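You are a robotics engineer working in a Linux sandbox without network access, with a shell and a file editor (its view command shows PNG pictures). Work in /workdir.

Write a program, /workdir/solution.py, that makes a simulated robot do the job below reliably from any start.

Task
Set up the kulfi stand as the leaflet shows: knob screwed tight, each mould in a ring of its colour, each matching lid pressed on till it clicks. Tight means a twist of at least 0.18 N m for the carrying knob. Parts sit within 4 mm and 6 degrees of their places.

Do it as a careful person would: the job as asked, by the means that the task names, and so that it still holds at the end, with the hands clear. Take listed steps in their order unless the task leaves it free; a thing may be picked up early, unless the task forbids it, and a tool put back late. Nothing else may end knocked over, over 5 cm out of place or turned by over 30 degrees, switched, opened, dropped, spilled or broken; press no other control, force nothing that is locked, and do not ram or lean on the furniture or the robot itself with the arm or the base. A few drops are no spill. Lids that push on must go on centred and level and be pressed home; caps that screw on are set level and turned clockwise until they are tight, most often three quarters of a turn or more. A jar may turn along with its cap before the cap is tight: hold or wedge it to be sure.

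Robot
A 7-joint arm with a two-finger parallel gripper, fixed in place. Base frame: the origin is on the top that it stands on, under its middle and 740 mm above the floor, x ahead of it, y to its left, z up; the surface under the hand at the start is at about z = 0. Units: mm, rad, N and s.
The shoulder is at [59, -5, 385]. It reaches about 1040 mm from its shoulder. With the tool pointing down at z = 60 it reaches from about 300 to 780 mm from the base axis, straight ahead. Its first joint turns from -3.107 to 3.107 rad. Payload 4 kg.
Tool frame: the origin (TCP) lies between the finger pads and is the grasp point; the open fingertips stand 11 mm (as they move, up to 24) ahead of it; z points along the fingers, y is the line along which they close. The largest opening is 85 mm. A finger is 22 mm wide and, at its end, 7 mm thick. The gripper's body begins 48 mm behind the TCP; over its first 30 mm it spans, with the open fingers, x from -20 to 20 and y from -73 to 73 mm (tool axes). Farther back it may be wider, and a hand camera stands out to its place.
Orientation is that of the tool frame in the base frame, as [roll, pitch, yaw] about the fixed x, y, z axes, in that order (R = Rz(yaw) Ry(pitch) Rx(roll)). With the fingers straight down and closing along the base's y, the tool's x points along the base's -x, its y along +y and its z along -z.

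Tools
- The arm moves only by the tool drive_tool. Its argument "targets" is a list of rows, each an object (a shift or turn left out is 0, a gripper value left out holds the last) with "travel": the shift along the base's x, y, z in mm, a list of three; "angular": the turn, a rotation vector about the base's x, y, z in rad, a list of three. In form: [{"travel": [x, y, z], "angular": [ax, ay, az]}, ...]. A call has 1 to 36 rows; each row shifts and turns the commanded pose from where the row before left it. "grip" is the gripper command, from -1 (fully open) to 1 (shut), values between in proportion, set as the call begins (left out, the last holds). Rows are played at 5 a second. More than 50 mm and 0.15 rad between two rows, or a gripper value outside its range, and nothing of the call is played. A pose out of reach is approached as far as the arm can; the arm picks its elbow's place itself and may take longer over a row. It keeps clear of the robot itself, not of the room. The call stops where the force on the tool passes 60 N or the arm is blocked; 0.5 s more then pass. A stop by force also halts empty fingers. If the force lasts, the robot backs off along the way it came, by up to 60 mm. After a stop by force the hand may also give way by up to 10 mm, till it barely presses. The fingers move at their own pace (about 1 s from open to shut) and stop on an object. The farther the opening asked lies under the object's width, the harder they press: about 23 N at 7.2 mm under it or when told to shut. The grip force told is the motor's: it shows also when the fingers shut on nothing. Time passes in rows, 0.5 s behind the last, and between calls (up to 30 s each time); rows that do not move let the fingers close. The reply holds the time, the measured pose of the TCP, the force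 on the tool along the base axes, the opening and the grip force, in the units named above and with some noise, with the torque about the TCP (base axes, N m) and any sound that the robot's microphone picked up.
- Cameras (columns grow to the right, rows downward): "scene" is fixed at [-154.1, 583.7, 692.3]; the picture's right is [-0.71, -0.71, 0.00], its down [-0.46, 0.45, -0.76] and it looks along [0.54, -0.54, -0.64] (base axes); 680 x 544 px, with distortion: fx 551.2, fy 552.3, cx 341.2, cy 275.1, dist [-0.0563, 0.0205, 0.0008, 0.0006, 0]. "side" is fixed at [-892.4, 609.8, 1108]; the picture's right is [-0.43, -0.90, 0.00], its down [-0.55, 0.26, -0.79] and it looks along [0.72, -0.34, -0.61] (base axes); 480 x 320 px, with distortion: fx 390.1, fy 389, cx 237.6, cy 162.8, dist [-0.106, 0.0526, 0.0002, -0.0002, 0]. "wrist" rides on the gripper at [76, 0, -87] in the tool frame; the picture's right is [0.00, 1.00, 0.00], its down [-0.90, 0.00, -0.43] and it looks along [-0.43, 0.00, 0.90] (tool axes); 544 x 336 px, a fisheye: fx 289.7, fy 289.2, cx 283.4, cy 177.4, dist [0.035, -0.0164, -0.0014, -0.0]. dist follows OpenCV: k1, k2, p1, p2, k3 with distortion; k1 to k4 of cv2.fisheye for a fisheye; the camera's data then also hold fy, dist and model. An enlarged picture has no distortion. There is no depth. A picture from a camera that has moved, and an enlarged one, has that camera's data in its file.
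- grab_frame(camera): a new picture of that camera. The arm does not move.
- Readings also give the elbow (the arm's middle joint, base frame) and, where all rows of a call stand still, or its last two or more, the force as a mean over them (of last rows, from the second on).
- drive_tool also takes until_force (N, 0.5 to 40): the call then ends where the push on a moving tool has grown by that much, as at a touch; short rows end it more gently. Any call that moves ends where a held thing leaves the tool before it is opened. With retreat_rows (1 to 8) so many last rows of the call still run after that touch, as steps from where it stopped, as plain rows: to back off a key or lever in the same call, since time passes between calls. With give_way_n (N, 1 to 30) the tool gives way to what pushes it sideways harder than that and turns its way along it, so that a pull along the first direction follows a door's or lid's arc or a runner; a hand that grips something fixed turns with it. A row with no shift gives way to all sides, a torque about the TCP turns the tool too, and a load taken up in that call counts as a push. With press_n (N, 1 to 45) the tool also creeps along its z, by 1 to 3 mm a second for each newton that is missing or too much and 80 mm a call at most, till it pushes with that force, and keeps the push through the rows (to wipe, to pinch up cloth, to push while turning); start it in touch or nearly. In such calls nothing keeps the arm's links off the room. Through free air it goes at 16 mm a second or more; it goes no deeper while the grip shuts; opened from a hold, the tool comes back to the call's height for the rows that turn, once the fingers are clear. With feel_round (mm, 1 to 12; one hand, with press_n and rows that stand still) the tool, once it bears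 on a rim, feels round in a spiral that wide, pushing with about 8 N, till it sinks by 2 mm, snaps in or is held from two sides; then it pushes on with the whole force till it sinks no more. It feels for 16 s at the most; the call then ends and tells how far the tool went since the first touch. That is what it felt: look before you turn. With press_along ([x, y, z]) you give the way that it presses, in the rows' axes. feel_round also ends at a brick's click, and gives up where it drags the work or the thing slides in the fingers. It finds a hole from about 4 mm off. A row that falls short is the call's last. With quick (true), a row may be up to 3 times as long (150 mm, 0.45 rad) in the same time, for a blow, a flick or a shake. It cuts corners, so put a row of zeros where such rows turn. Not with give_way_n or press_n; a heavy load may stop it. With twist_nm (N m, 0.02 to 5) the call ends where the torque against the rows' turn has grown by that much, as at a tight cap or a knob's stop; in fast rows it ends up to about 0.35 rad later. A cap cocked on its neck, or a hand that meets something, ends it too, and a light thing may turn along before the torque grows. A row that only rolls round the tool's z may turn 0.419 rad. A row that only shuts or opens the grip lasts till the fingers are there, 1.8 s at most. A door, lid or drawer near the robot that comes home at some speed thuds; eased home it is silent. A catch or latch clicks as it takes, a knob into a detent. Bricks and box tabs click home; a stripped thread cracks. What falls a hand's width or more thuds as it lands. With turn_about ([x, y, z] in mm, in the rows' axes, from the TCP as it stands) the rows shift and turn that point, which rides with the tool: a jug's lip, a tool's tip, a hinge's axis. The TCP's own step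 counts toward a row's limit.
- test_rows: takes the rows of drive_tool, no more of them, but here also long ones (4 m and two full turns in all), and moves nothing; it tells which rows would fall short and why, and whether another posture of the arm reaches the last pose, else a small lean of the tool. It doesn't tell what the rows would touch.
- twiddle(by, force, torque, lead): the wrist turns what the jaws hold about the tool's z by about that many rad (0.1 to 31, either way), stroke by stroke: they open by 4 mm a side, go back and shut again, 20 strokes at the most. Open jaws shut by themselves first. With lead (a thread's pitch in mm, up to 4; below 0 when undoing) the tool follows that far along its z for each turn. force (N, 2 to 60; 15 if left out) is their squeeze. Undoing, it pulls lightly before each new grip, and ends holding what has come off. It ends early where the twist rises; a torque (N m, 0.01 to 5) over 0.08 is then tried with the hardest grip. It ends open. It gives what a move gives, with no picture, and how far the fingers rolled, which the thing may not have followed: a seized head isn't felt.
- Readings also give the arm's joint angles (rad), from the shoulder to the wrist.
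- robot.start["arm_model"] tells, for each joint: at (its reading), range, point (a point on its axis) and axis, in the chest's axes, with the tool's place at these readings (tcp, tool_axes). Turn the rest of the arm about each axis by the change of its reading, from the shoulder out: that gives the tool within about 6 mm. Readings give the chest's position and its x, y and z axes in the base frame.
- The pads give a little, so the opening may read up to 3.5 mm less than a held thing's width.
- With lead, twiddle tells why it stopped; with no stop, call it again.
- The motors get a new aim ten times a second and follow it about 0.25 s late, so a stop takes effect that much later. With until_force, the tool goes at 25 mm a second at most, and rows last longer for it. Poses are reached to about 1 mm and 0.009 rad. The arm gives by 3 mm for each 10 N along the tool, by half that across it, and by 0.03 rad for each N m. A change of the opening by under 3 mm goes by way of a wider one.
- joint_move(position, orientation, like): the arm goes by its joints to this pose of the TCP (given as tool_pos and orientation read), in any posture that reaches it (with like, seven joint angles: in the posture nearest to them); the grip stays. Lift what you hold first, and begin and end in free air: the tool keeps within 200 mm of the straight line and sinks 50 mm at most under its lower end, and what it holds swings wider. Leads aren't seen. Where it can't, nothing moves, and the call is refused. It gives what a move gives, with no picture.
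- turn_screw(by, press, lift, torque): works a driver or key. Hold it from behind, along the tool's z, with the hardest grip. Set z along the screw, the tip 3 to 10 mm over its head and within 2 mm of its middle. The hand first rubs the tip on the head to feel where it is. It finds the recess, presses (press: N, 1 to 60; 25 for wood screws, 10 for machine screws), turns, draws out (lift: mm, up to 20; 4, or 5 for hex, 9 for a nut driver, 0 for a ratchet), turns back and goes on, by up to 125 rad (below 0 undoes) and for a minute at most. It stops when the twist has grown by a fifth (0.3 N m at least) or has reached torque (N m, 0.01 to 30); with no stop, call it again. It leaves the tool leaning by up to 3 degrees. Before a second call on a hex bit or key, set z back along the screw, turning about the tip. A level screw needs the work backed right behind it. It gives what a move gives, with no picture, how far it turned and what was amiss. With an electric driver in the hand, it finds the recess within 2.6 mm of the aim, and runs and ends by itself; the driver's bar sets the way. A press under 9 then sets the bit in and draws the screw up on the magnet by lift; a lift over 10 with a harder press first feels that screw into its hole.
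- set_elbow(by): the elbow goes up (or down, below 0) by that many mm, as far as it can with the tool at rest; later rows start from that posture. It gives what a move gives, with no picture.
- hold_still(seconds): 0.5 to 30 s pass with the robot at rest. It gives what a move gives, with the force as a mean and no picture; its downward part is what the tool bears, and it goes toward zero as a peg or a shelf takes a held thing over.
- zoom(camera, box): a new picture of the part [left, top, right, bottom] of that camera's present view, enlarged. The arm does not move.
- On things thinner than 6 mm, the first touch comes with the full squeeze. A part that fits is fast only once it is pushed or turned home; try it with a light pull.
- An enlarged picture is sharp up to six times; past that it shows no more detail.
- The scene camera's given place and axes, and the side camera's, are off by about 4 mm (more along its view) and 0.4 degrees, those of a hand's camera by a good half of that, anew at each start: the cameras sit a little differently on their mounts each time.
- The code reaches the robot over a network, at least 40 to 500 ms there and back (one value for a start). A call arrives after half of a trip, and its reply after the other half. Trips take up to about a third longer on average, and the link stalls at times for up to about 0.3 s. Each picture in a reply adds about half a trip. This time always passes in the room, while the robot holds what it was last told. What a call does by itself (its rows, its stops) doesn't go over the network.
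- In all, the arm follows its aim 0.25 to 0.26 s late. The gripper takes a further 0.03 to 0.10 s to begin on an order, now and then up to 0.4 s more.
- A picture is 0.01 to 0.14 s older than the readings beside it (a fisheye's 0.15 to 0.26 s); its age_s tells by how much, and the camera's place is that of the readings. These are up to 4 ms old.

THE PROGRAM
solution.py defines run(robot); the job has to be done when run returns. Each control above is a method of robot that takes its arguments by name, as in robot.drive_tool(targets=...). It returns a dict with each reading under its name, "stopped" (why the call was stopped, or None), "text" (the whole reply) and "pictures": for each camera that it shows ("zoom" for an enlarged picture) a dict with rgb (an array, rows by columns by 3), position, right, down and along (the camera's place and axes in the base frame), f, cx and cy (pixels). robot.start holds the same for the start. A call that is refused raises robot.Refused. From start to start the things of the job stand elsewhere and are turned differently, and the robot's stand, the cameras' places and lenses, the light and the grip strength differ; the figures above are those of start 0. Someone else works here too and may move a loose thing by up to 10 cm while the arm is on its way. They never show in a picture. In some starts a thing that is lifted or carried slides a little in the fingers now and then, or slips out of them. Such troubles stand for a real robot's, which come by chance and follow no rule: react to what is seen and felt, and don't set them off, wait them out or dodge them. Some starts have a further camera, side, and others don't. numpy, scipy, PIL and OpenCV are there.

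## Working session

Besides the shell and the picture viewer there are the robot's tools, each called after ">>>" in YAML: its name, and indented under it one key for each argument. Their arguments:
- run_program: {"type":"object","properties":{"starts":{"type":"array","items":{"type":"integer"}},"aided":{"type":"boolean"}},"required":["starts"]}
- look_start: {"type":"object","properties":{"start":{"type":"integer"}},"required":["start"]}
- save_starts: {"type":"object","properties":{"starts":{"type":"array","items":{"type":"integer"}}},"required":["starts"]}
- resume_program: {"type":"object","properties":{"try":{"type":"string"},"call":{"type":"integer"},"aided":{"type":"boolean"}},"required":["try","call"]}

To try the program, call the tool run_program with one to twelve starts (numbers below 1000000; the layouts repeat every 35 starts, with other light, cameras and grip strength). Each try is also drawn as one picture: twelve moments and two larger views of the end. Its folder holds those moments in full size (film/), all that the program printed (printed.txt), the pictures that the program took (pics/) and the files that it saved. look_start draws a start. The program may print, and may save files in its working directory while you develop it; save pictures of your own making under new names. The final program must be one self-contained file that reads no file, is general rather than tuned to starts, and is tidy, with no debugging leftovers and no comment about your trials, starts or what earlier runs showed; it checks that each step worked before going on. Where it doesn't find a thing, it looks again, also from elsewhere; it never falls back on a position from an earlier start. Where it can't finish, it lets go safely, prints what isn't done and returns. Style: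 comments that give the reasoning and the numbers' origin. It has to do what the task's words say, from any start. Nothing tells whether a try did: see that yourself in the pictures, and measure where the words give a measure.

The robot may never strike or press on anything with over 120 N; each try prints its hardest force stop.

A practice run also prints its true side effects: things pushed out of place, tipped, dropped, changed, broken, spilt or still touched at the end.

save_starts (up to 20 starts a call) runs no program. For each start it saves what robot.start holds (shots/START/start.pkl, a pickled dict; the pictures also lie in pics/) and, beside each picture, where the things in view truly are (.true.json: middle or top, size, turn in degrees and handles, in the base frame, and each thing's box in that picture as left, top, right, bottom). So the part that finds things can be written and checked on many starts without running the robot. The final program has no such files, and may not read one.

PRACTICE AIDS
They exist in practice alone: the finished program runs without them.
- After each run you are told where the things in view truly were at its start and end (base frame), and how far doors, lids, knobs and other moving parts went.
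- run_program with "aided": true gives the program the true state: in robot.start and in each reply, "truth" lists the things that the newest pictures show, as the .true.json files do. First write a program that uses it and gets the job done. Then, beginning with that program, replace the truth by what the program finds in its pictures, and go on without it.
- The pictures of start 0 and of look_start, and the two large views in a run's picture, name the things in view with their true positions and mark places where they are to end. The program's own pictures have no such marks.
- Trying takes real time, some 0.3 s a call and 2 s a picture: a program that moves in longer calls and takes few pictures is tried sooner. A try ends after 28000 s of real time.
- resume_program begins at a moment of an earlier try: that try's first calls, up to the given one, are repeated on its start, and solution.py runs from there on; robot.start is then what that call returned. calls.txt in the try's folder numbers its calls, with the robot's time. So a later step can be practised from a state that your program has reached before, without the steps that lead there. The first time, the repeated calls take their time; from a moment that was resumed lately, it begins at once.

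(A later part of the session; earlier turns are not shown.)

View /workdir/tmp/v.png

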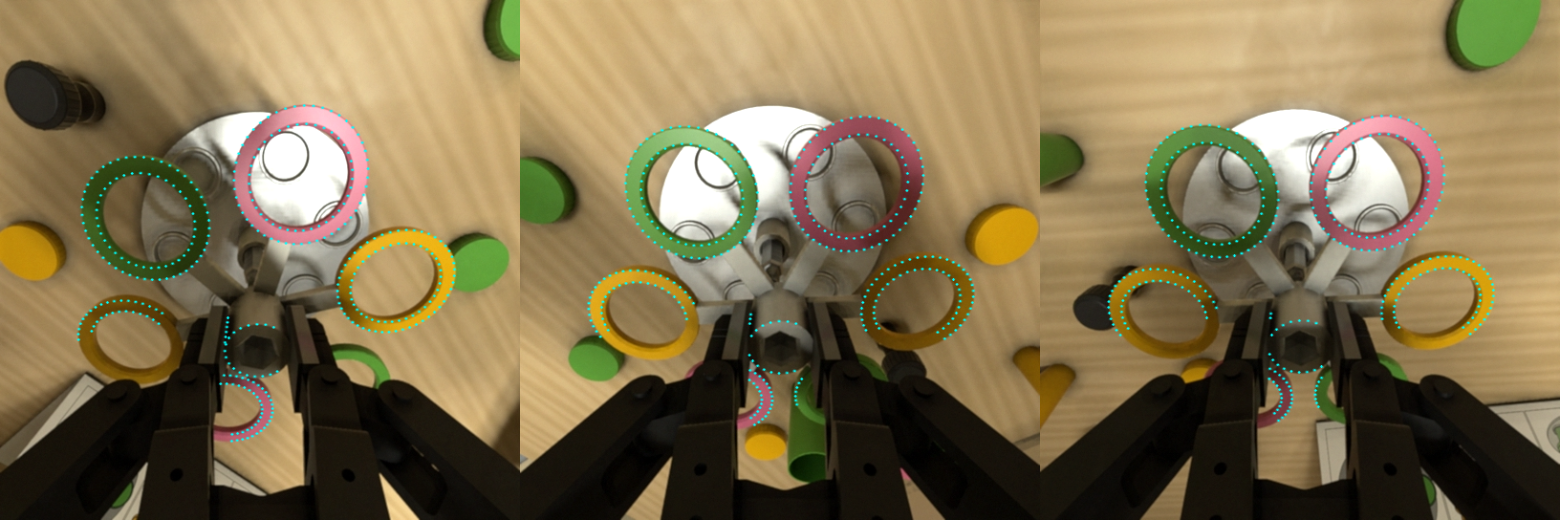

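```bash
cd /workdir && wc -l src/*.py && cat src/p00_head.py src/p10_arm.py src/p20_things.py
```

```text
   62 src/p00_head.py
  140 src/p10_arm.py
  167 src/p20_things.py
  171 src/p30_view.py
  321 src/p40_find.py
  177 src/p50_bench.py
  766 src/p60_job.py
 1804 total
"""Sets up the kulfi stand: spacer, ring rack, knob, six moulds, six lids, in the leaflet's order.

Everything is found with the hand's camera, by pulling edge models of the parts onto the pictures.
Each part is looked at just before it is gripped, again in the hand just before it is put in,
and once more when it has been let go. Units: mm, rad, N; base frame unless said otherwise.
"""
from contextlib import suppress
from dataclasses import dataclass, field, replace
from functools import cache
from itertools import islice, product

import cv2
import numpy as np
from scipy.spatial.transform import Rotation

UP = np.array([0.0, 0.0, 1.0])
SIXTH = np.pi / 3


class Trouble(Exception):
    """A step did not work."""


def rot(vector):
    return cv2.Rodrigues(np.asarray(vector, float))[0]


def norm(vectors):
    return np.linalg.norm(vectors, axis=-1)


def unit(vectors):
    return vectors / (norm(vectors)[..., None] + 1e-12)


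def level(bearing):
    """Level unit vectors with these bearings."""
    return np.stack([np.cos(bearing), np.sin(bearing), np.zeros_like(bearing, float)], -1)


def bearing(vectors):
    return np.arctan2(vectors[..., 1], vectors[..., 0])


def wrap(angle, period=2 * np.pi):
    return (angle + period / 2) % period - period / 2


def block(*ranges):
    """27 points that span a box."""
    return np.stack(np.meshgrid(*(np.linspace(low, high, 3) for low, high in ranges)), -1).reshape(-1, 3)


def best_of(options):
    """Of tuples that begin with a score, the one with the highest."""
    return max(options, key=lambda option: option[0])


def raised(pose, by):
    """The pose or point, `by` mm higher."""
    return pose + by * np.eye(np.shape(pose)[-1])[2]


# ---------------------------------------------------------------- the arm
# A pose is [x, y, z, heading, tilt]: the TCP, the bearing of the hand's camera from it, and the
# turn about the fingers' closing line, which always stays level (above 0 the camera rises).

SHOULDER = np.array([60.0, 0.0, 385.0])            # on the first joint's axis
UPPER_ARM, FOREARM, WRIST = 421.0, 314.5, 309.5    # between the joints of the arm's model
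CAMERA = np.array([76.0, 0.0, -87.0])              # in the tool frame, with right, down and along
CAMERA_AXES = np.array([[0, 1, 0], [-0.903, 0, -0.43], [-0.43, 0, 0.903]])
OPEN = 85.0


def tool_axes(poses):
    """The tool's x, y and z, as rows."""
    out, tilt = level(poses[..., 3]), poses[..., 4, None]
    return np.stack([out * np.cos(tilt) + UP * np.sin(tilt), np.cross(out, UP),
                     out * np.sin(tilt) - UP * np.cos(tilt)], -2)


def fingertip(opening):
    """How far the fingertips stand ahead of the TCP: they swing on links of 57.5 mm."""
    return np.sqrt(57.5 ** 2 - (opening / 2 - 5.5) ** 2) - 33


def finger(opening):
    """Sections through a finger from tip to palm, each as its four corners in the tool frame.
    The tip is 22 by 7 mm; the rest was measured in pictures of the hand."""
    tip, y = fingertip(opening), opening / 2
    sections = [(tip, y, y + 7, 11), (tip - 6, y, y + 13, 11), (tip - 30, y, y + 18, 11),
                (tip - 42, y, y + 32, 20), (-65, 0, 62 + 0.16 * opening, 20), (-90, 0, 60, 20)]
    return np.array([[(-x, inner, z), (-x, outer, z), (x, outer, z), (x, inner, z)]
                     for z, inner, outer, x in sections])


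def posture(poses):
    """The arm with its elbow up: elbow, wrist, and how far (rad) its joints are from their ends."""
    axes = tool_axes(poses)
    wrist = poses[..., :3] - WRIST * axes[..., 2, :]
    span, way = norm(wrist - SHOULDER), unit(wrist - SHOULDER)
    side = unit(np.cross(UP, way))
    bend = np.arccos(np.clip((span ** 2 - UPPER_ARM ** 2 - FOREARM ** 2) / (2 * UPPER_ARM * FOREARM), -1, 1))
    rise = np.arctan2(FOREARM * np.sin(bend), UPPER_ARM + FOREARM * np.cos(bend))[..., None]
    elbow = SHOULDER + UPPER_ARM * (way * np.cos(rise) + np.cross(way, side) * np.sin(rise))
    spin = poses[..., 3] - bearing(wrist - SHOULDER)
    # The elbow ends at 2.53 and is slow when nearly straight; the last joint ends at 3.05, but
    # drifts by some tenths as the elbow swings.
    return elbow, wrist, np.min([4 * (2.52 - bend), bend - 0.4, 2.75 - np.abs(spin)], axis=0)


class Arm:
    """Moves start from the measured pose, so a call that ends early cannot mislead the next."""

    def __init__(self, robot):
        self.robot, self.state = robot, robot.start
        self.asked = OPEN    # the opening last asked for
        self.sounds = ""

    @property
    def tcp(self):
        return np.array(self.state["tool_pos"], float)

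    @property
    def axes(self):
        return Rotation.from_euler("xyz", self.state["orientation"]).as_matrix().T

    @property
    def pose(self):
        _, y, z = self.axes
        heading = np.arctan2(y[0], -y[1])
        near = bearing(self.tcp - SHOULDER) + sum(self.state["joint angles"][4::2])
        return np.array([*self.tcp, near + wrap(heading - near), np.arctan2(z @ level(heading), -z[2])])

    def drive(self, rows, **options):
        """Plays rows of [shift, turn]. Returns why it stopped, or None."""
        self.state = self.robot.drive_tool(
            targets=[{"travel": row[:3], "angular": row[3:]} for row in np.array(rows, float).tolist()],
            **options)
        self.sounds += str(self.state.get("heard", ""))
        for key in self.state:
            if key.startswith("out of reach") or "leant on" in key:
                raise Trouble(key)
        return self.state["stopped"]

    def rows(self, path):
        """Rows along straight legs; a leg begins and ends at half pace to keep its corners."""
        poses = [self.pose]
        for goal in path:
            start = poses[-1]
            change = goal - start
            count = max(norm(change[:3]) / 46, norm(change[3:]) / 0.135)    # a row: 50 mm, 0.15 rad
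            pace = np.ones(1) if count < 0.5 else np.r_[0.5, np.ones(int(np.ceil(count - 1))), 0.5]
            poses += list(start + change * (np.cumsum(pace) / pace.sum())[:, None])
        poses = np.array(poses)
        axes = tool_axes(poses)
        axes[0] = self.axes
        turns = Rotation.from_matrix(axes[1:].transpose(0, 2, 1) @ axes[:-1]).as_rotvec()
        return np.hstack([np.diff(poses[:, :3], axis=0), turns])

    def follow(self, path, **options):
        """Goes through free air; any stop is trouble. It ends with two still rows, since a picture
        is up to 0.26 s older than the camera's place that comes with it."""
        rows = np.vstack([self.rows(path), np.zeros((2, 6))])
        for part in np.array_split(rows, -(-len(rows) // 36)):
            if self.drive(part, **options):
                raise Trouble(self.state["stopped"])

    def shift(self, by, step=25, **options):
        count = max(1, int(np.ceil(norm(by) / step)))
        return self.drive([np.r_[by / count, 0, 0, 0]] * count, **options)

    def roll(self, by):
        """Turns the upright tool about its own axis, for which a row may be 0.419 rad."""
        count = int(abs(by) / 0.35) + 1
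        if self.drive([np.r_[0, 0, 0, -self.axes[2] * by / count]] * count):
            raise Trouble(self.state["stopped"])

    def settle(self, pose, point=np.zeros(3), within=0.5):
        """Takes out the 1 to 3 mm that the joints' friction leaves, at a point in the tool frame."""
        goal = pose[:3] + point @ tool_axes(pose)
        for _ in range(5):
            error = goal - self.tcp - point @ self.axes
            if norm(error * [1, 1, 0.4]) < within:
                return
            if self.shift(0.7 * error):
                raise Trouble(self.state["stopped"])

    def grip(self, opening):
        self.asked = opening
        self.drive([np.zeros(6)], grip=float(np.clip(1 - 2 * opening / OPEN, -1, 1)))

    def raise_elbow(self):
        """The elbow swings aside as the hand turns; the checks for reach and room assume it up."""
        if self.state["elbow"][2] < posture(self.pose)[0][2] - 60 or abs(self.state["joint angles"][2]) > 1.1:
            self.state = self.robot.set_elbow(by=300)

    @property
    def twisted(self):
        """Whether the shoulder or the wrist has flipped over, which leaves little room to turn."""
        joints = self.state["joint angles"]
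        return abs(joints[2]) > 1.1 or (abs(joints[4]) > 1.6 and joints[5] < -0.2)

# ---------------------------------------------------------------- the kit
# Sizes were measured in close pictures. A thing's own frame has its origin in the middle of its
# underside and z along its axis.

def circle(z, radius, middle=0.0):
    """Edge points about 3 mm apart, each with its tangent."""
    out = level(np.linspace(0, 2 * np.pi, int(np.clip(2 * radius, 24, 120)), endpoint=False))
    return np.stack([middle + radius * out + z * UP, np.cross(UP, out)], 1)


def line(start, end):
    """Edge points about 4 mm apart, each with its tangent."""
    points = np.linspace(start, end, int(norm(end - start) / 4) + 2)[1:-1]
    return np.stack([points, 0 * points + unit(end - start)], 1)


RINGS = 62 * level(SIXTH * np.arange(6))    # the rack's rings, and the stand's seats under them
SEAT_TOP = 11


def rings(z, *radii):
    return [circle(z, radius, middle) for middle in RINGS for radius in radii]


COLOURS = ("pink", "yellow", "green")


@dataclass(frozen=True, eq=False, repr=False)
class Kind:
    name: str
    count: int
    outline: tuple        # (z, radius) up the round body
    face: list            # the level edges that show from above, all at one height
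    edges: list           # further edges, which have others close beside them
    radius: float         # of the room that it takes
    colours: tuple = ("",)
    grip_z: float = 0     # the height at which the pads hold it,
    width: float = 0      # its width there,
    depth: float = 0      # and how far the fingertips reach beyond
    seat: float = 0       # the height of its underside when it is put on the stand,
    entry: float = 0      # and where it can first touch on the way there
    release: float = 8    # how much wider the fingers open to let it go

    @property
    def height(self):
        return self.outline[-1][0]

    @property
    def lying(self):
        """How far its axis leans when it lies on its foot's edge and its widest part."""
        z, radius = max(self.outline, key=lambda point: point[1])
        return np.pi / 2 - np.arctan2(radius - self.outline[0][1], z)


STAND = Kind("stand", 1, ((7, 6.5), (72, 6.5), (74, 4), (87, 3.5)),
             [circle(7, 84.5)], rings(SEAT_TOP, 15.7) + [circle(87, 3.1)], 85)
SPACER = Kind("spacer", 1, ((0, 12), (36, 12)), [circle(36, 11.75), circle(36, 8.2)], [circle(0, 11.5)], 12,
              ("white",), grip_z=28, width=24, depth=10, seat=7, entry=87)
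RACK = Kind("rack", 1, ((6, 13), (30, 13)), rings(6, 24.8, 19.2), [circle(30, 12.7)], 87,
            grip_z=20, width=26, depth=9, seat=43, entry=87)
KNOB = Kind("knob", 1, ((0, 11), (14, 11), (22, 8), (34, 8), (41, 15), (53, 15), (57, 12)),
            [circle(53, 14.85)], [circle(57, 11.55), circle(41, 15), circle(0, 10.8)], 15,
            ("black",), grip_z=47, width=30, depth=10, seat=80, entry=87)
MOULD = Kind("mould", 6, ((0, 13), (80, 20)), [circle(80, 18.6), circle(80, 19.85)], [circle(0, 13)], 20,
             COLOURS, grip_z=77, width=40, depth=15, seat=7, entry=49)
LID = Kind("lid", 6, ((0, 23), (12, 23), (13, 22)), [circle(12.7, 22.25)], [circle(0, 22.9), circle(0, 20.4)], 23,
           COLOURS, grip_z=7, width=46, depth=4.3, seat=77, entry=87, release=5)    # lids are only 16 mm apart
PARTS = (SPACER, RACK, KNOB, MOULD, LID)    # in the leaflet's order


# The robot's own base plate (a box: middle, half sizes) and its foot, column and mast (posts:
# middle of the lower end, radius, height), as measured in the pictures.
PLATE = np.array([10, 32, 68]), np.array([110, 183, 13])
POSTS = ((0, 0, 0), 135, 55), ((60, 0, 80), 60, 370), ((-40, 160, 80), 40, 820)


def signed_distance(beyond):
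    """From a body, given how far a point is beyond each of its pairs of faces; below 0 inside."""
    return norm(np.maximum(beyond, 0)) + np.minimum(beyond.max(-1), 0)


def cylinder_distance(points, radius, height):
    return signed_distance(np.stack([norm(points[..., :2]) - radius,
                                     np.abs(points[..., 2] - height / 2) - height / 2], -1))


def robot_distance(points):
    return np.min([signed_distance(np.abs(points - PLATE[0]) - PLATE[1]),
                   *(cylinder_distance(points - foot, radius, height) for foot, radius, height in POSTS)], 0)


@dataclass(eq=False)
class Thing:
    kind: Kind
    at: np.ndarray
    axes: np.ndarray = field(default_factory=lambda: np.eye(3))    # its x, y and z, as rows
    colour: str = ""

    def __str__(self):
        return f"{self.colour} {self.kind.name}".strip()

    def world(self, points):
        return self.at + points @ self.axes

    def own(self, points):
        return (points - self.at) @ self.axes.T

    @property
    def middle(self):
        return self.world(UP * self.kind.height / 2)

    @property
    def turn(self):
        return bearing(self.axes[0])

    @property
    def lowest(self):
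        z, radius = np.transpose(self.kind.outline)
        return self.at[2] + np.min(z * self.axes[2, 2] - radius * norm(self.axes[2, :2]))

    @property
    def standing(self):
        """Whether it is upright on the table."""
        return self.axes[2, 2] > 0.99 and abs(self.at[2]) < 3.5

    def leaning(self, lean, toward, middle):
        """A copy with its middle there and its top leaning toward this bearing."""
        axes = rot(lean * level(toward + np.pi / 2)).T
        return replace(self, at=middle - axes[2] * self.kind.height / 2, axes=axes)

    def moved(self, shift, turn=(0, 0, 0), about=None):
        """A copy, turned (by default about its origin) and shifted."""
        about, matrix = self.at if about is None else about, rot(turn).T
        return replace(self, at=about + shift + (self.at - about) @ matrix, axes=self.axes @ matrix)

    def edges(self, eye, fine=True):
        """Edge points and tangents in its own frame: the circles, and the flanks as seen from `eye`."""
        eye, found = self.own(eye), self.kind.face + (self.kind.edges if fine or self.axes[2, 2] < 0.9 else [])
        for (z0, r0), (z1, r1) in zip(self.kind.outline, self.kind.outline[1:]):
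            # A line of sight grazes a cone where its normal is square to that line.
            cosine = (r0 + (r1 - r0) * (eye[2] - z0) / (z1 - z0)) / (norm(eye[:2]) + 1e-6)
            if z1 - z0 > 10 and abs(cosine) < 0.95:
                for side in (-1, 1):
                    out = level(bearing(eye) + side * np.arccos(cosine))
                    found = found + [line(r0 * out + z0 * UP, r1 * out + z1 * UP)]
        return np.concatenate(found).transpose(1, 0, 2)

    def hides(self, points, eye):
        """Which points lie behind its body, taken a little smaller so as not to hide its own edges."""
        z, radius = np.transpose(self.kind.outline)
        points, half = self.own(points), UP * self.kind.height / 2
        sight = unit(self.own(eye) - points)
        along = ((half - points) * sight).sum(1)[:, None] + np.linspace(-1, 1, 24) * np.hypot(half[2], radius.max())
        probes = points[:, None] + sight[:, None] * along[..., None]
        room = np.interp(probes[..., 2], np.clip(z, z[0] + 1, z[-1] - 1), radius - 0.7, 0, 0)
        return ((norm(probes[..., :2]) < room) & (along > 0)).any(1)

    def distance(self, points):
        """From its surface; a stand or a rack counts as a disc round its body."""
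        points, kind = self.own(points), self.kind
        body = cylinder_distance(points, np.interp(points[..., 2], *np.transpose(kind.outline)), kind.height)
        return np.minimum(body, cylinder_distance(points, kind.radius, 8)) if kind in (STAND, RACK) else body

    def corners(self):
        return self.world(np.concatenate([circle(*point)[::3, 0] for point in self.kind.outline]))
```

```bash
cd /workdir && cat src/p30_view.py src/p40_find.py
```

```text
# ---------------------------------------------------------------- pictures

EDGE = 0.008    # the least slope, in log colour per pixel, that stands out from the wood's grain


class View:
    """A picture with its camera model. `mount` corrects the camera's given place: a shift and a
    turn, both in the camera's own axes. `hand` is (TCP, tool axes, opening) for the hand's camera."""

    def __init__(self, picture, mount=np.zeros(6), hand=None):
        self.given = (np.array(picture["position"], float),
                      np.array([picture[k] for k in ("right", "down", "along")], float))
        self.f = np.array([picture["f"], picture.get("fy", picture["f"])])
        self.c = np.array([picture["cx"], picture["cy"]])
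        self.model, self.dist, self.hand = picture.get("model"), picture.get("dist"), hand
        self.remount(mount)
        # Logarithms make an edge as strong in shade as in light; the offset tames dark grain.
        # Brightness counts half, since shadows and grain change little else.
        log = cv2.GaussianBlur(np.log(picture["rgb"].astype(np.float32) + 14), (0, 0), 0.6)
        self.image = log - log.mean(-1, keepdims=True) / 2
        self.size = np.array(log.shape[1::-1])
        self.table = np.ones(log.shape[:2], np.uint8)    # where the table is in sight
        if hand:
            for side in (1, -1):
                sections = hand[0] + finger(hand[2]) * [1.1, side, 1] @ hand[1]
                for pair in zip(sections[:-1], sections[1:]):
                    self.blank(np.concatenate(pair))
        self.table = cv2.erode(self.table, np.ones((7, 7), np.uint8), borderValue=0)
        self.clear = self.table.copy()                   # where the fingers hide nothing
        self.blank(PLATE[0] + PLATE[1] * block(*[(-1, 1)] * 3))
        for foot, radius, height in POSTS:
            self.blank(np.concatenate([circle(z, radius, foot)[::8, 0] for z in (0, height)]))

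    def blank(self, corners):
        """Marks the convex body with these corners as hiding the table."""
        points = np.linspace(corners[:, None], corners[None], 12).reshape(-1, 3)
        points = points[(points - self.eye) @ self.axes[2] > 10]
        if len(points):
            cv2.fillConvexPoly(self.table, cv2.convexHull(self.project(points).astype(np.int32)), 0)

    def remount(self, mount):
        position, axes = self.given
        self.eye = position + mount[:3] @ axes
        self.axes = rot(mount[3:]).T @ axes

    def project(self, points):
        x, y, z = np.moveaxis((points - self.eye) @ self.axes.T, -1, 0)
        if self.model == "fisheye":
            r = np.hypot(x, y) + 1e-9
            angle = np.minimum(np.arctan2(r, z), 1.5)
            gain = angle * np.polyval([*self.dist[::-1], 1], angle ** 2) / r
        else:
            gain = 1 / np.maximum(z, 1e-3)    # an enlarged picture has no distortion
        return np.clip(np.stack([x * gain, y * gain], -1) * self.f + self.c, -1e4, 1e4)

    def sample(self, pixels, image=None):
        grid = pixels.astype(np.float32)
        out = cv2.remap(self.image if image is None else image, grid if grid.ndim == 3 else grid[None],
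                        None, cv2.INTER_LINEAR)
        return out if grid.ndim == 3 else out[0]

    def sees(self, points, things=()):
        """Which points are in the picture, and behind neither the fingers nor these things.
        What hides the table is taken to hide only low points."""
        pixels = self.project(points)
        seen = np.where(points[:, 2] < 50, self.sample(pixels, self.table), self.sample(pixels, self.clear)) > 0
        for thing in things:
            aside = norm(np.cross(unit(points - self.eye), thing.middle - self.eye))
            near = seen & (aside < 50)
            if near.any():
                seen[near] = ~thing.hides(points[near], self.eye)
        return seen

    def match(self, points, tangents, sided, reach):
        """Looks for an edge up to `reach` mm across each model point; where `sided`, for one that is
        brighter on its right. Returns the pixels found, the normals, the edges' slopes and the pixels per mm."""
        pixels = self.project(points)
        along = unit(self.project(points + 0.2 * tangents) - pixels)
        normal = np.stack([-along[:, 1], along[:, 0]], -1)
        scale = self.f[0] / norm(points - self.eye)
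        span = np.maximum(reach * scale, 1.5)
        n = int(np.clip(np.ceil(span.max() * 1.5), 4, 40))
        steps = np.linspace(-1, 1, 2 * n + 1)
        line = pixels[:, None] + normal[:, None] * (span[:, None] * steps)[..., None]
        # Colour difference across the edge, averaged over three places along it.
        slope = sum(self.sample(line + (0.75 * normal + s * along)[:, None])
                    - self.sample(line + (s * along - 0.75 * normal)[:, None]) for s in (-1.2, 0, 1.2))
        slope = np.sqrt((slope ** 2).mean(-1)) / 4.5 * ~(sided[:, None] & (slope.sum(-1) < 0))
        peak = np.zeros_like(slope)
        peak[:, 1:-1] = (slope[:, 1:-1] >= slope[:, :-2]) & (slope[:, 1:-1] > slope[:, 2:])
        # The square root and the bell let a near, weaker edge win over a far, stronger one.
        best = np.clip((peak * np.sqrt(slope) * np.exp(-steps ** 2)).argmax(1), 1, 2 * n - 1)
        row = np.arange(len(points))
        a, b, c = (slope[row, best + k] for k in (-1, 0, 1))
        between = np.clip((a - c) / np.minimum(2 * (a - 2 * b + c), -1e-9), -0.5, 0.5)
        found = pixels + normal * (span * (best + between - n) / n)[:, None]
        return found, normal, b * peak[row, best], scale


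def fit(views, build, prior, reaches, others=(), remount=False):
    """Pulls the edges of the things `build(values)` onto the pictures' edges, from values of 0.

    `prior` is how large each value is expected to be, `reaches` how far (mm) to look for edges,
    from coarse to fine; `others` may hide edges. With `remount` the last six values are the camera's mount.
    Returns the values and the share of the edge points in sight that lie on an edge."""
    prior = np.array(prior, float)
    values, share = np.zeros(len(prior)), 0.0

    def misfits(values, matches):
        things, out = build(values), []
        for view, points, keep, found, normal, scale in matches:
            if remount:
                view.remount(values[-6:])
            points = np.concatenate([thing.world(own) for thing, own in zip(things, points)])[keep]
            out.append(((view.project(points) - found) * normal).sum(1) / scale)
        return np.concatenate(out)

    rounds = [reach for reach in reaches for _ in range(4)]
    while rounds:
        reach = rounds.pop(0)
        things, matches, slopes = build(values), [], []
        for view in views:
            if remount:
                view.remount(values[-6:])
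            own, tangents = zip(*(thing.edges(view.eye, fine=reach < 2.5) for thing in things))
            points = np.concatenate([thing.world(p) for thing, p in zip(things, own)])
            tangents = np.concatenate([t @ thing.axes for thing, t in zip(things, tangents)])
            # A seat has three edges within 3 mm; the one modelled lies between its dark wall and its bright top.
            sided = np.concatenate([(thing.kind is STAND) & (p[:, 2] == SEAT_TOP) for thing, p in zip(things, own)])
            keep = view.sees(points, [*things, *others])
            if keep.sum() >= 12:
                found, normal, slope, scale = view.match(points[keep], tangents[keep], sided[keep], reach)
                matches.append((view, own, keep, found, normal, scale))
                slopes.append(slope)
        if not matches:
            return values, 0.0
        slope = np.concatenate(slopes)
        # An edge is placed to about half a pixel, and the models hold to about a quarter mm.
        noise = np.hypot(0.5 / np.concatenate([match[-1] for match in matches]), 0.25)
        misfit = misfits(values, matches)
        jacobian = np.stack([(misfits(values + 1e-3 * step, matches) - misfit) / 1e-3
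                             for step in np.diag(prior)], 1)
        move = np.zeros(len(values))
        for _ in range(4):
            left = (misfit + jacobian @ move) / np.hypot(noise, 0.3 * reach)
            weight = np.clip(slope / EDGE - 0.5, 0, 1) / (1 + left ** 2) ** 2
            weighted = jacobian.T * (weight / noise ** 2 / 4)    # neighbours share their errors
            move = -np.linalg.solve(weighted @ jacobian + np.eye(len(values)),
                                    weighted @ misfit + values / prior)
        values = values + move * prior
        if np.abs(jacobian @ move).mean() < 0.04 * reach:    # settled: on to the next reach
            rounds = [r for r in rounds if r < reach]
        share = np.mean((slope > EDGE) & (np.abs(misfit + jacobian @ move) < 1.5 * noise))
    return values, share


def fit_standing(views, thing, reaches, others=()):
    """Fits where a thing stands and how it is turned."""
    def build(v):
        return [thing.moved([v[0], v[1], 0], v[2] * UP)]
    values, share = fit(views, build, [2 * reaches[0], 2 * reaches[0], 0.1], reaches, others)
    return build(values)[0], share


def fit_free(views, thing, reaches, others=()):
    """Fits a thing that may lie anyhow."""
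    def build(v):
        return [thing.moved(v[:3], v[3:], thing.middle)]
    values, share = fit(views, build, [reaches[0]] * 3 + [0.25] * 3, reaches, others)
    return build(values)[0], share

# ---------------------------------------------------------------- finding things

class Plan:
    """The pictures, thrown onto level planes over a rectangle of the table. What lies in a plane
    keeps its true shape there and falls on the same spot from every picture."""

    def __init__(self, views, low, high, step):
        self.views, self.low, self.step = views, np.array(low, float), step
        x, y = np.meshgrid(*(np.arange(a, b, step) for a, b in zip(low, high)))
        self.points = np.stack([x, y, 0 * x], -1)
        self.known_edges = {}

    def layers(self, z):
        """For each picture, its colours in the plane and how much they count."""
        points = raised(self.points, z)
        for view in self.views:
            pixels = view.project(points)
            seen = cv2.erode(view.sample(pixels, view.table), np.ones((3, 3), np.uint8))
            yield view.sample(pixels), seen * ((view.eye[2] - z) / norm(points - view.eye)) ** 3

    def edges(self, z, faint=0.02):
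        """Edge directions as complex numbers (doubled angle, length up to 1), and where they are known.
        A slope of 0.02 per mm is above the grain and below the weakest edge of a part."""
        total, weights = 0, 1e-3
        for image, weight in self.layers(z):
            dx, dy = (cv2.Sobel(image, -1, *order) / (8 * self.step) for order in ((1, 0), (0, 1)))
            total += weight * ((dx + 1j * dy) ** 2).sum(-1) / ((dx ** 2 + dy ** 2).sum(-1) + faint ** 2)
            weights += weight
        return total / weights, weights > 0.02

    def peaks(self, score, least, apart):
        size = int(2 * apart / self.step) + 1
        found = np.argwhere((score > least) & (score == cv2.dilate(score, np.ones((size, size), np.uint8))))
        return sorted(map(tuple, found), key=lambda cell: -score[cell])

    def correlate(self, image, points, weights=1.0):
        """For each cell, the weighted mean of the image at these offsets from it."""
        half = int(np.abs(points[:, :2]).max() / self.step) + 2
        kernel = np.zeros((2 * half + 1,) * 2)
        np.add.at(kernel, tuple((np.round(points[:, 1::-1] / self.step).astype(int) + half).T), weights)
        return cv2.filter2D(image.astype(float), -1, kernel / len(points))

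    def match(self, points, tangents):
        """For each cell, how well these level edges are matched when shifted there."""
        z = round(points[:, 2].mean())
        if z not in self.known_edges:
            self.known_edges[z] = self.edges(z)
        (edges, known), normals = self.known_edges[z], -np.exp(2j * bearing(tangents))
        return (sum(self.correlate(part(edges), points, part(normals)) for part in (np.real, np.imag))
                / np.maximum(self.correlate(known, points), 0.7))

    def candidates(self, kind, z=0):
        """Where the face of this kind is matched when it stands at height z, best first."""
        points, tangents = np.concatenate(kind.face).transpose(1, 0, 2)
        turns = [rot(turn * UP).T for turn in (np.arange(0, SIXTH, 0.08) if kind is RACK else [0])]
        scores = [self.match(raised(points @ axes, z), tangents @ axes) for axes in turns]
        score, best = np.max(scores, 0), np.argmax(scores, 0)
        return [(score[cell], Thing(kind, raised(self.points[cell], z), turns[best[cell]]))
                for cell in self.peaks(score, 0.25, min(kind.radius, 30))]

    def stain(self, colour):
        """A function that gives, for the plane at a height, the share of the pictures with this colour
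        there, less what is usual round about. One picture alone counts for half."""
        stains = []
        for view, (image, weight) in zip(self.views, self.layers(0)):
            wood = np.median(image[weight >= 0.2 * weight.max()], 0)
            stains.append((colour_name(*tone(view.image - wood)) == colour) * view.table.astype(np.float32))

        @cache
        def layer(z):
            pixels = [view.project(raised(self.points, z)) for view in self.views]
            share = (sum(view.sample(p, stain) for view, p, stain in zip(self.views, pixels, stains))
                     / np.maximum(sum(view.sample(p, view.table) for view, p in zip(self.views, pixels)), 2))
            return share - 0.7 * cv2.GaussianBlur(share, (0, 0), 30 / self.step)
        return layer

    def cells(self, points):
        return tuple(np.clip(np.round((points[..., k] - self.low[k]) / self.step).astype(int),
                             0, self.points.shape[1 - k] - 1) for k in (1, 0))

    def paper(self, z):
        """From 0 to 1: how much bluer than the wood and the walls. Unseen spots get 0.3."""
        total, weights = 0.003, 0.01
        for image, weight in self.layers(z):
            blue = image[..., 2] - image[..., 0]
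            if (weight > 0.05).any():
                total += weight * np.clip((blue - np.quantile(blue[weight > 0.05], 0.3)) / 0.3, 0, 1)
                weights += weight
        return total / weights


def tone(colours):
    """Brightness, red over green and blue over green, of colours as a View holds them."""
    red, green, blue = np.moveaxis(colours, -1, 0)
    return (red + green + blue) * 2 / 3, red - green, blue - green


def tint(views, thing, points, others):
    """The tone at these points of a thing, against the wood round it, which takes out the light
    and the camera's cast."""
    wood = thing.at * [1, 1, 0] + np.concatenate([circle(0, thing.kind.radius + d)[:, 0] for d in (20, 35)])
    found = []
    for view in views:
        own, round_it = view.sees(points, others), view.sees(wood, [thing, *others])
        if own.mean() > 0.3 and round_it.sum() > 10:
            found.append(np.median(view.sample(view.project(points[own])), 0)
                         - np.median(view.sample(view.project(wood[round_it])), 0))
    return tone(np.median(found, 0) if found else np.zeros(3))


def colour_name(bright, red, blue):
    """By the hue. Against wood, pink lies at about 40 degrees, yellow at -80, green at -140, and
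    black and white, which are only less brown, at 120."""
    hue = np.degrees(np.arctan2(blue, red))
    grey = (80 < hue) & (hue < 165)
    return np.select([np.hypot(red, blue) < np.where(grey, 0.08, 0.2), grey & (bright < -0.25), grey,
                      np.abs(hue - 45) <= 35, np.abs(hue + 78) <= 32, np.abs(hue) > 110],
                     ["", "black", "white", *COLOURS], "")


def recognise(views, thing, others):
    """Fits the thing to the nearest pictures. Returns it, and how well its edges and colour bear it out."""
    kind, top = thing.kind, thing.world(thing.kind.face[0][:, 0])
    views = sorted((view for view in views if view.sees(top, others).mean() > 0.5),
                   key=lambda view: norm(view.eye - thing.at))[:6 if kind is LID else 3]    # a lid may glare
    thing, share = fit_standing(views[:3], thing, (4, 2.5, 1.5, 1.2), others)
    if share < 0.3:
        return thing, 0
    if kind is RACK:
        right = set(colour_name(*ring_tints(views, thing, others).T)) >= set(COLOURS)
    else:
        # The top's colour is read inside its rim; there a mould is dark, and a lid is not.
        patch = circle(kind.height, 10 if kind is SPACER else 0.55 * kind.radius)[:, 0]
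        bright, *hue = tint(views, thing, thing.world(patch), others)
        thing.colour = str(colour_name(bright, *hue))
        right = thing.colour in kind.colours and (kind is not MOULD or bright < -0.4)
        log('     recognise', thing, thing.at, '%.2f' % share, np.r_[bright, hue], len(views))  # dev
    return thing, right * share * len(views)


def ring_tints(views, rack, others):
    return np.array([tint(views, rack, rack.world(circle(6, 22, middle)[:, 0]), others) for middle in RINGS])


def ring_colours(views, rack, others):
    """Opposite rings are alike. Of the three pairs, pink has the most red and blue, green the least red."""
    _, red, blue = ring_tints(views, rack, others).reshape(2, 3, 3).mean(0).T
    pink, green = np.argmax(red + blue), np.argmin(red)
    if pink == green or np.ptp(red) < 0.2:
        raise Trouble("the rings' colours are not to be made out")
    return ["pink" if k % 3 == pink else "green" if k % 3 == green else "yellow" for k in range(6)]


def find_parts(plan, kinds, present):
    """The parts that stand upright in a plan, apart from the things `present`, each with how sure it is."""
    candidates = [(score + (kind is RACK), thing) for kind in kinds for score, thing in plan.candidates(kind)[:30]]
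    found = {}
    for score, thing in sorted(candidates, key=lambda candidate: -candidate[0]):
        others, room = [*present, *found], 0.6 * min(thing.kind.radius, 25)
        if score > 0.42 and all(other.distance(thing.at + 4 * UP) > room for other in others):
            thing, support = recognise(plan.views, thing, others)
            if support:
                found[thing] = support
    return found


def lies(part, middle):
    """The ways in which a part can come to rest: upright, on its side and, unless both ends
    are alike, on its head."""
    ways = [(0, 0)] + [(part.kind.lying, k * np.pi / 6) for k in range(12)] + [(np.pi, 0)] * (part.kind is not SPACER)
    return [replace(part, at=middle - UP * RACK.height / 2)] if part.kind is RACK else \
        [part.leaning(lean, toward, middle) for lean, toward in ways]


def can_lie(thing, others):
    """Whether it rests on the table or over the stand (the first of the others), in reach, and
    inside nothing that it does not fit on."""
    middle = thing.middle
    over_stand = norm((middle - others[0].at)[:2]) < 110

    def fits_on(other):
        return (over_stand and thing.axes[2, 2] > 0.97 and norm((middle - other.at)[:2]) < 6
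                and (other.kind is MOULD if thing.kind is LID else thing.kind is not MOULD))

    return (-4 < thing.lowest < (135 if over_stand else 8)
            and all(other.kind is RACK or other.distance(middle) > 3 or fits_on(other) for other in others)
            and 170 < norm((middle - SHOULDER)[:2]) < 1000 and abs(bearing(middle - SHOULDER)) < 2.1)


def best_guess(views, guesses, others):
    """Fits each guess. The best has the most edge points found, less half of those missed.
    Returns it and the share found."""
    def ranked(things, reaches):
        fits = [fit_free(views, thing, reaches, others) for thing in things]
        fits = [((1.5 * share - 0.5) * sum(view.sees(thing.world(thing.edges(view.eye)[0]), [thing, *others]).sum()
                                           for view in views), thing, share)
                for thing, share in fits if can_lie(thing, others)]
        return sorted(fits, key=lambda fitted: -fitted[0])

    fits = ranked([thing for _, thing, _ in ranked(guesses, (9, 5, 3))[:5]], (3, 1.5, 1))
    log('     guesses', *('%s %s %.2f %d |' % (t.middle.round(), t.axes[2].round(1), s, r) for r, t, s in fits))  # dev
    return fits[0][1:] if fits and fits[0][0] > 0 else (None, 0)


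def find_strayed(plan, part, places, others):
    """Finds a part that may lie anyhow: on the table, on the stand, or in one of its `places`.
    Guesses come from its outline and colour as seen from above. Returns it and the share of its edges found."""
    kind, guesses = part.kind, []
    if kind is RACK:
        guesses = [guess for z in (0, RACK.entry) for _, guess in plan.candidates(kind, z)[:8]]
        return best_guess(plan.views, guesses + places, others)
    for view in plan.views:
        for other in others:
            if other.colour == part.colour:
                view.blank(other.corners())
    stain, away = plan.stain(part.colour), norm((plan.points - others[0].at)[..., :2])
    body = np.concatenate([circle(z, 0.7 * np.interp(z, *np.transpose(kind.outline)))[::3, 0]
                           for z in np.linspace(2, kind.height - 2, 8)])
    for floor in (0, 7, 49, 88):    # the table, the stand, the rack, the moulds
        for way in lies(part, np.zeros(3)):
            way = way.moved((floor - way.lowest) * UP)
            z = floor + kind.height if abs(way.axes[2, 2]) > 0.9 else way.middle[2]    # its top, or its flanks
            points, tangents = way.edges(1e4 * UP)
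            points, tangents = way.world(points), tangents @ way.axes
            keep = (np.abs(points[:, 2] - z) < 5) & (np.abs(tangents[:, 2]) < 0.5)
            score = plan.match(points[keep], tangents[keep]) + plan.correlate(stain(round(z)), way.world(body))
            found = ((score[cell], way.moved(plan.points[cell]))
                     for cell in plan.peaks(score * (floor == 0 or away < 105), 0.4, 15)[:20])
            guesses += islice((guess for guess in found if can_lie(guess[1], others)), 3)
    guesses = sorted(guesses, key=lambda guess: -guess[0])[:24]
    log('     stained', *('%s %.2f |' % (g.middle.round(), s) for s, g in guesses[:24:2]))  # dev
    return best_guess(plan.views, [guess for _, guess in guesses] + places, others)


class Leaflet(Thing):
    """An A3 card that leans back by 30 degrees, with a prop reaching 200 mm behind its foot.
    Its x points back from the middle of the foot."""
    HALF, HEIGHT, LEAN, PROP = 210, 258, np.tan(np.radians(30)), 205
    CARD = np.array([(0, -HALF, 0), (0, HALF, 0), (HEIGHT * LEAN, HALF, HEIGHT), (HEIGHT * LEAN, -HALF, HEIGHT)])
    KIND = Kind("leaflet", 1, ((0, 0), (1, 0)), [line(a, b) for a, b in zip(CARD, np.roll(CARD, 1, 0))], [], 0)

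    def corners(self):
        return self.world(np.concatenate([self.CARD, self.CARD[:2] + [self.PROP, 0, 0]]))

    def distance(self, points):
        back, across, z = np.moveaxis(self.own(points), -1, 0)
        front = (z * self.LEAN - back) / np.hypot(1, self.LEAN)
        return np.max([front, back - self.PROP, np.abs(across) - self.HALF, z - self.HEIGHT], 0)

    def print_seen(self, views):
        """How much detail on its face is alike from different sides, as only a flat print's is."""
        across, z = np.meshgrid(np.arange(-200, 200, 5), np.arange(10, 150, 5))
        details = []
        for view in views:
            pixels = view.project(self.world(np.stack([z * self.LEAN, across, z], -1)))
            sharp, blurred = (cv2.GaussianBlur(view.sample(pixels), (0, 0), sigma) for sigma in (1.5, 4))
            details.append((sharp - blurred) * cv2.erode(view.sample(pixels, view.table), np.ones((9, 9)))[..., None])
        return np.mean(np.sum(details, 0) ** 2 - np.sum(np.square(details), 0))


def find_leaflet(plan):
    """Every spot on the border of a papery patch is tried as the middle of its foot. The table's
    own edge can look like that too, so the print decides between the best spots."""
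    heights = (0, 60, 120, 180)
    paper = [plan.paper(z) for z in heights]
    slope = np.stack(np.gradient(cv2.GaussianBlur(paper[0], (0, 0), 10 / plan.step))[::-1], -1)
    border = norm(slope) / plan.step > 0.008
    feet = plan.points[border]
    backs = bearing(slope[border])[:, None, None] + np.radians(np.arange(-9, 9.1, 1.5))[:, None]
    inner, ends = np.linspace(-1, 1, 9) * (Leaflet.HALF - 8), np.array([-1, 1]) * (Leaflet.HALF + 8)

    def mean(layer, across, back):
        points = feet[:, None, None] + level(backs + np.pi / 2) * across[:, None] + level(backs) * back
        return layer[plan.cells(points)].mean(-1)

    score = mean(paper[0], inner, 5) - mean(paper[0], inner, -7)
    for z, layer in zip(heights, paper):
        score += (mean(layer, inner, z * Leaflet.LEAN + 5) - mean(layer, ends, z * Leaflet.LEAN + 5)) / 2
    found = []
    for _ in range(5):
        best = np.unravel_index(score.argmax(), score.shape)
        leaflet = Leaflet(Leaflet.KIND, feet[best[0]], rot(backs[best][0] * UP).T)
        found.append(fit_standing(plan.views, leaflet, (12, 6, 4))[0])
        log('   leaflet?', leaflet.at, '%.1f %.2f ->' % (np.degrees(leaflet.turn), score[best]), found[-1].at, '%.1f print %.4f' % (np.degrees(found[-1].turn), found[-1].print_seen(plan.views)))  # dev
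        score[norm(feet - leaflet.at) < 120] = 0
    return max(found, key=lambda leaflet: leaflet.print_seen(plan.views))


def find_walls(plan, leaflet, things):
    """Walls have the table's colour, but a dark band shows where they meet it. They run about
    square to the leaflet, beyond it and all the things. Returns rows of (normal, distance, height)."""
    total, weights, disc = 0, 1e-3, np.ones((int(40 / plan.step) | 1,) * 2, np.uint8)
    wooden = cv2.dilate(plan.paper(0), disc) < 0.5
    for image, weight in plan.layers(0):
        weight = weight * cv2.erode((weight > 0).astype(np.uint8), disc) * wooden
        # The band is a fifth darker than what is beside it; the grain is much fainter.
        total += weight * np.clip(cv2.morphologyEx(image.mean(-1), cv2.MORPH_BLACKHAT, disc) / 0.08, 0, 1)
        weights += weight
    points, dark = plan.points[weights > 0.02], (total / weights)[weights > 0.02]
    inside = np.array([*leaflet.corners(), *(thing.at for thing in things)])
    sizes = np.array([0] * 6 + [thing.kind.radius for thing in things])

    def band(angle):
        """How dark the darkest line with this normal is, and the wall that it shows."""
        normal, along = level(angle), level(angle + np.pi / 2)
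        beside = np.abs(points @ along - inside.mean(0) @ along) < 550
        bins = np.maximum(points[beside] @ normal / plan.step, 0).astype(int)
        share = np.bincount(bins, dark[beside], 999) / (np.bincount(bins, None, 999) + 60 / plan.step)
        extent = (inside @ normal + sizes).max()
        share[:int(max(extent - 5, 400) / plan.step)] = 0    # the robot itself needs 400
        if share.max() < 0.35:
            # The table goes on, with other people's things on it: a fence keeps the hand above them.
            return share.max(), (normal, extent + 90, Leaflet.HEIGHT)
        # By touch, a wall is 11 mm beyond where its band begins.
        return share.max(), (normal, np.argmax(share > 0.75 * share.max()) * plan.step + 11, np.inf)

    sides = leaflet.turn + np.pi / 2 * np.arange(-1, 2)
    askew = max(np.radians(np.arange(-12, 12.1, 0.5)), key=lambda a: sum(band(side + a)[0] ** 4 for side in sides))
    return [band(side + askew)[1] for side in sides]
```

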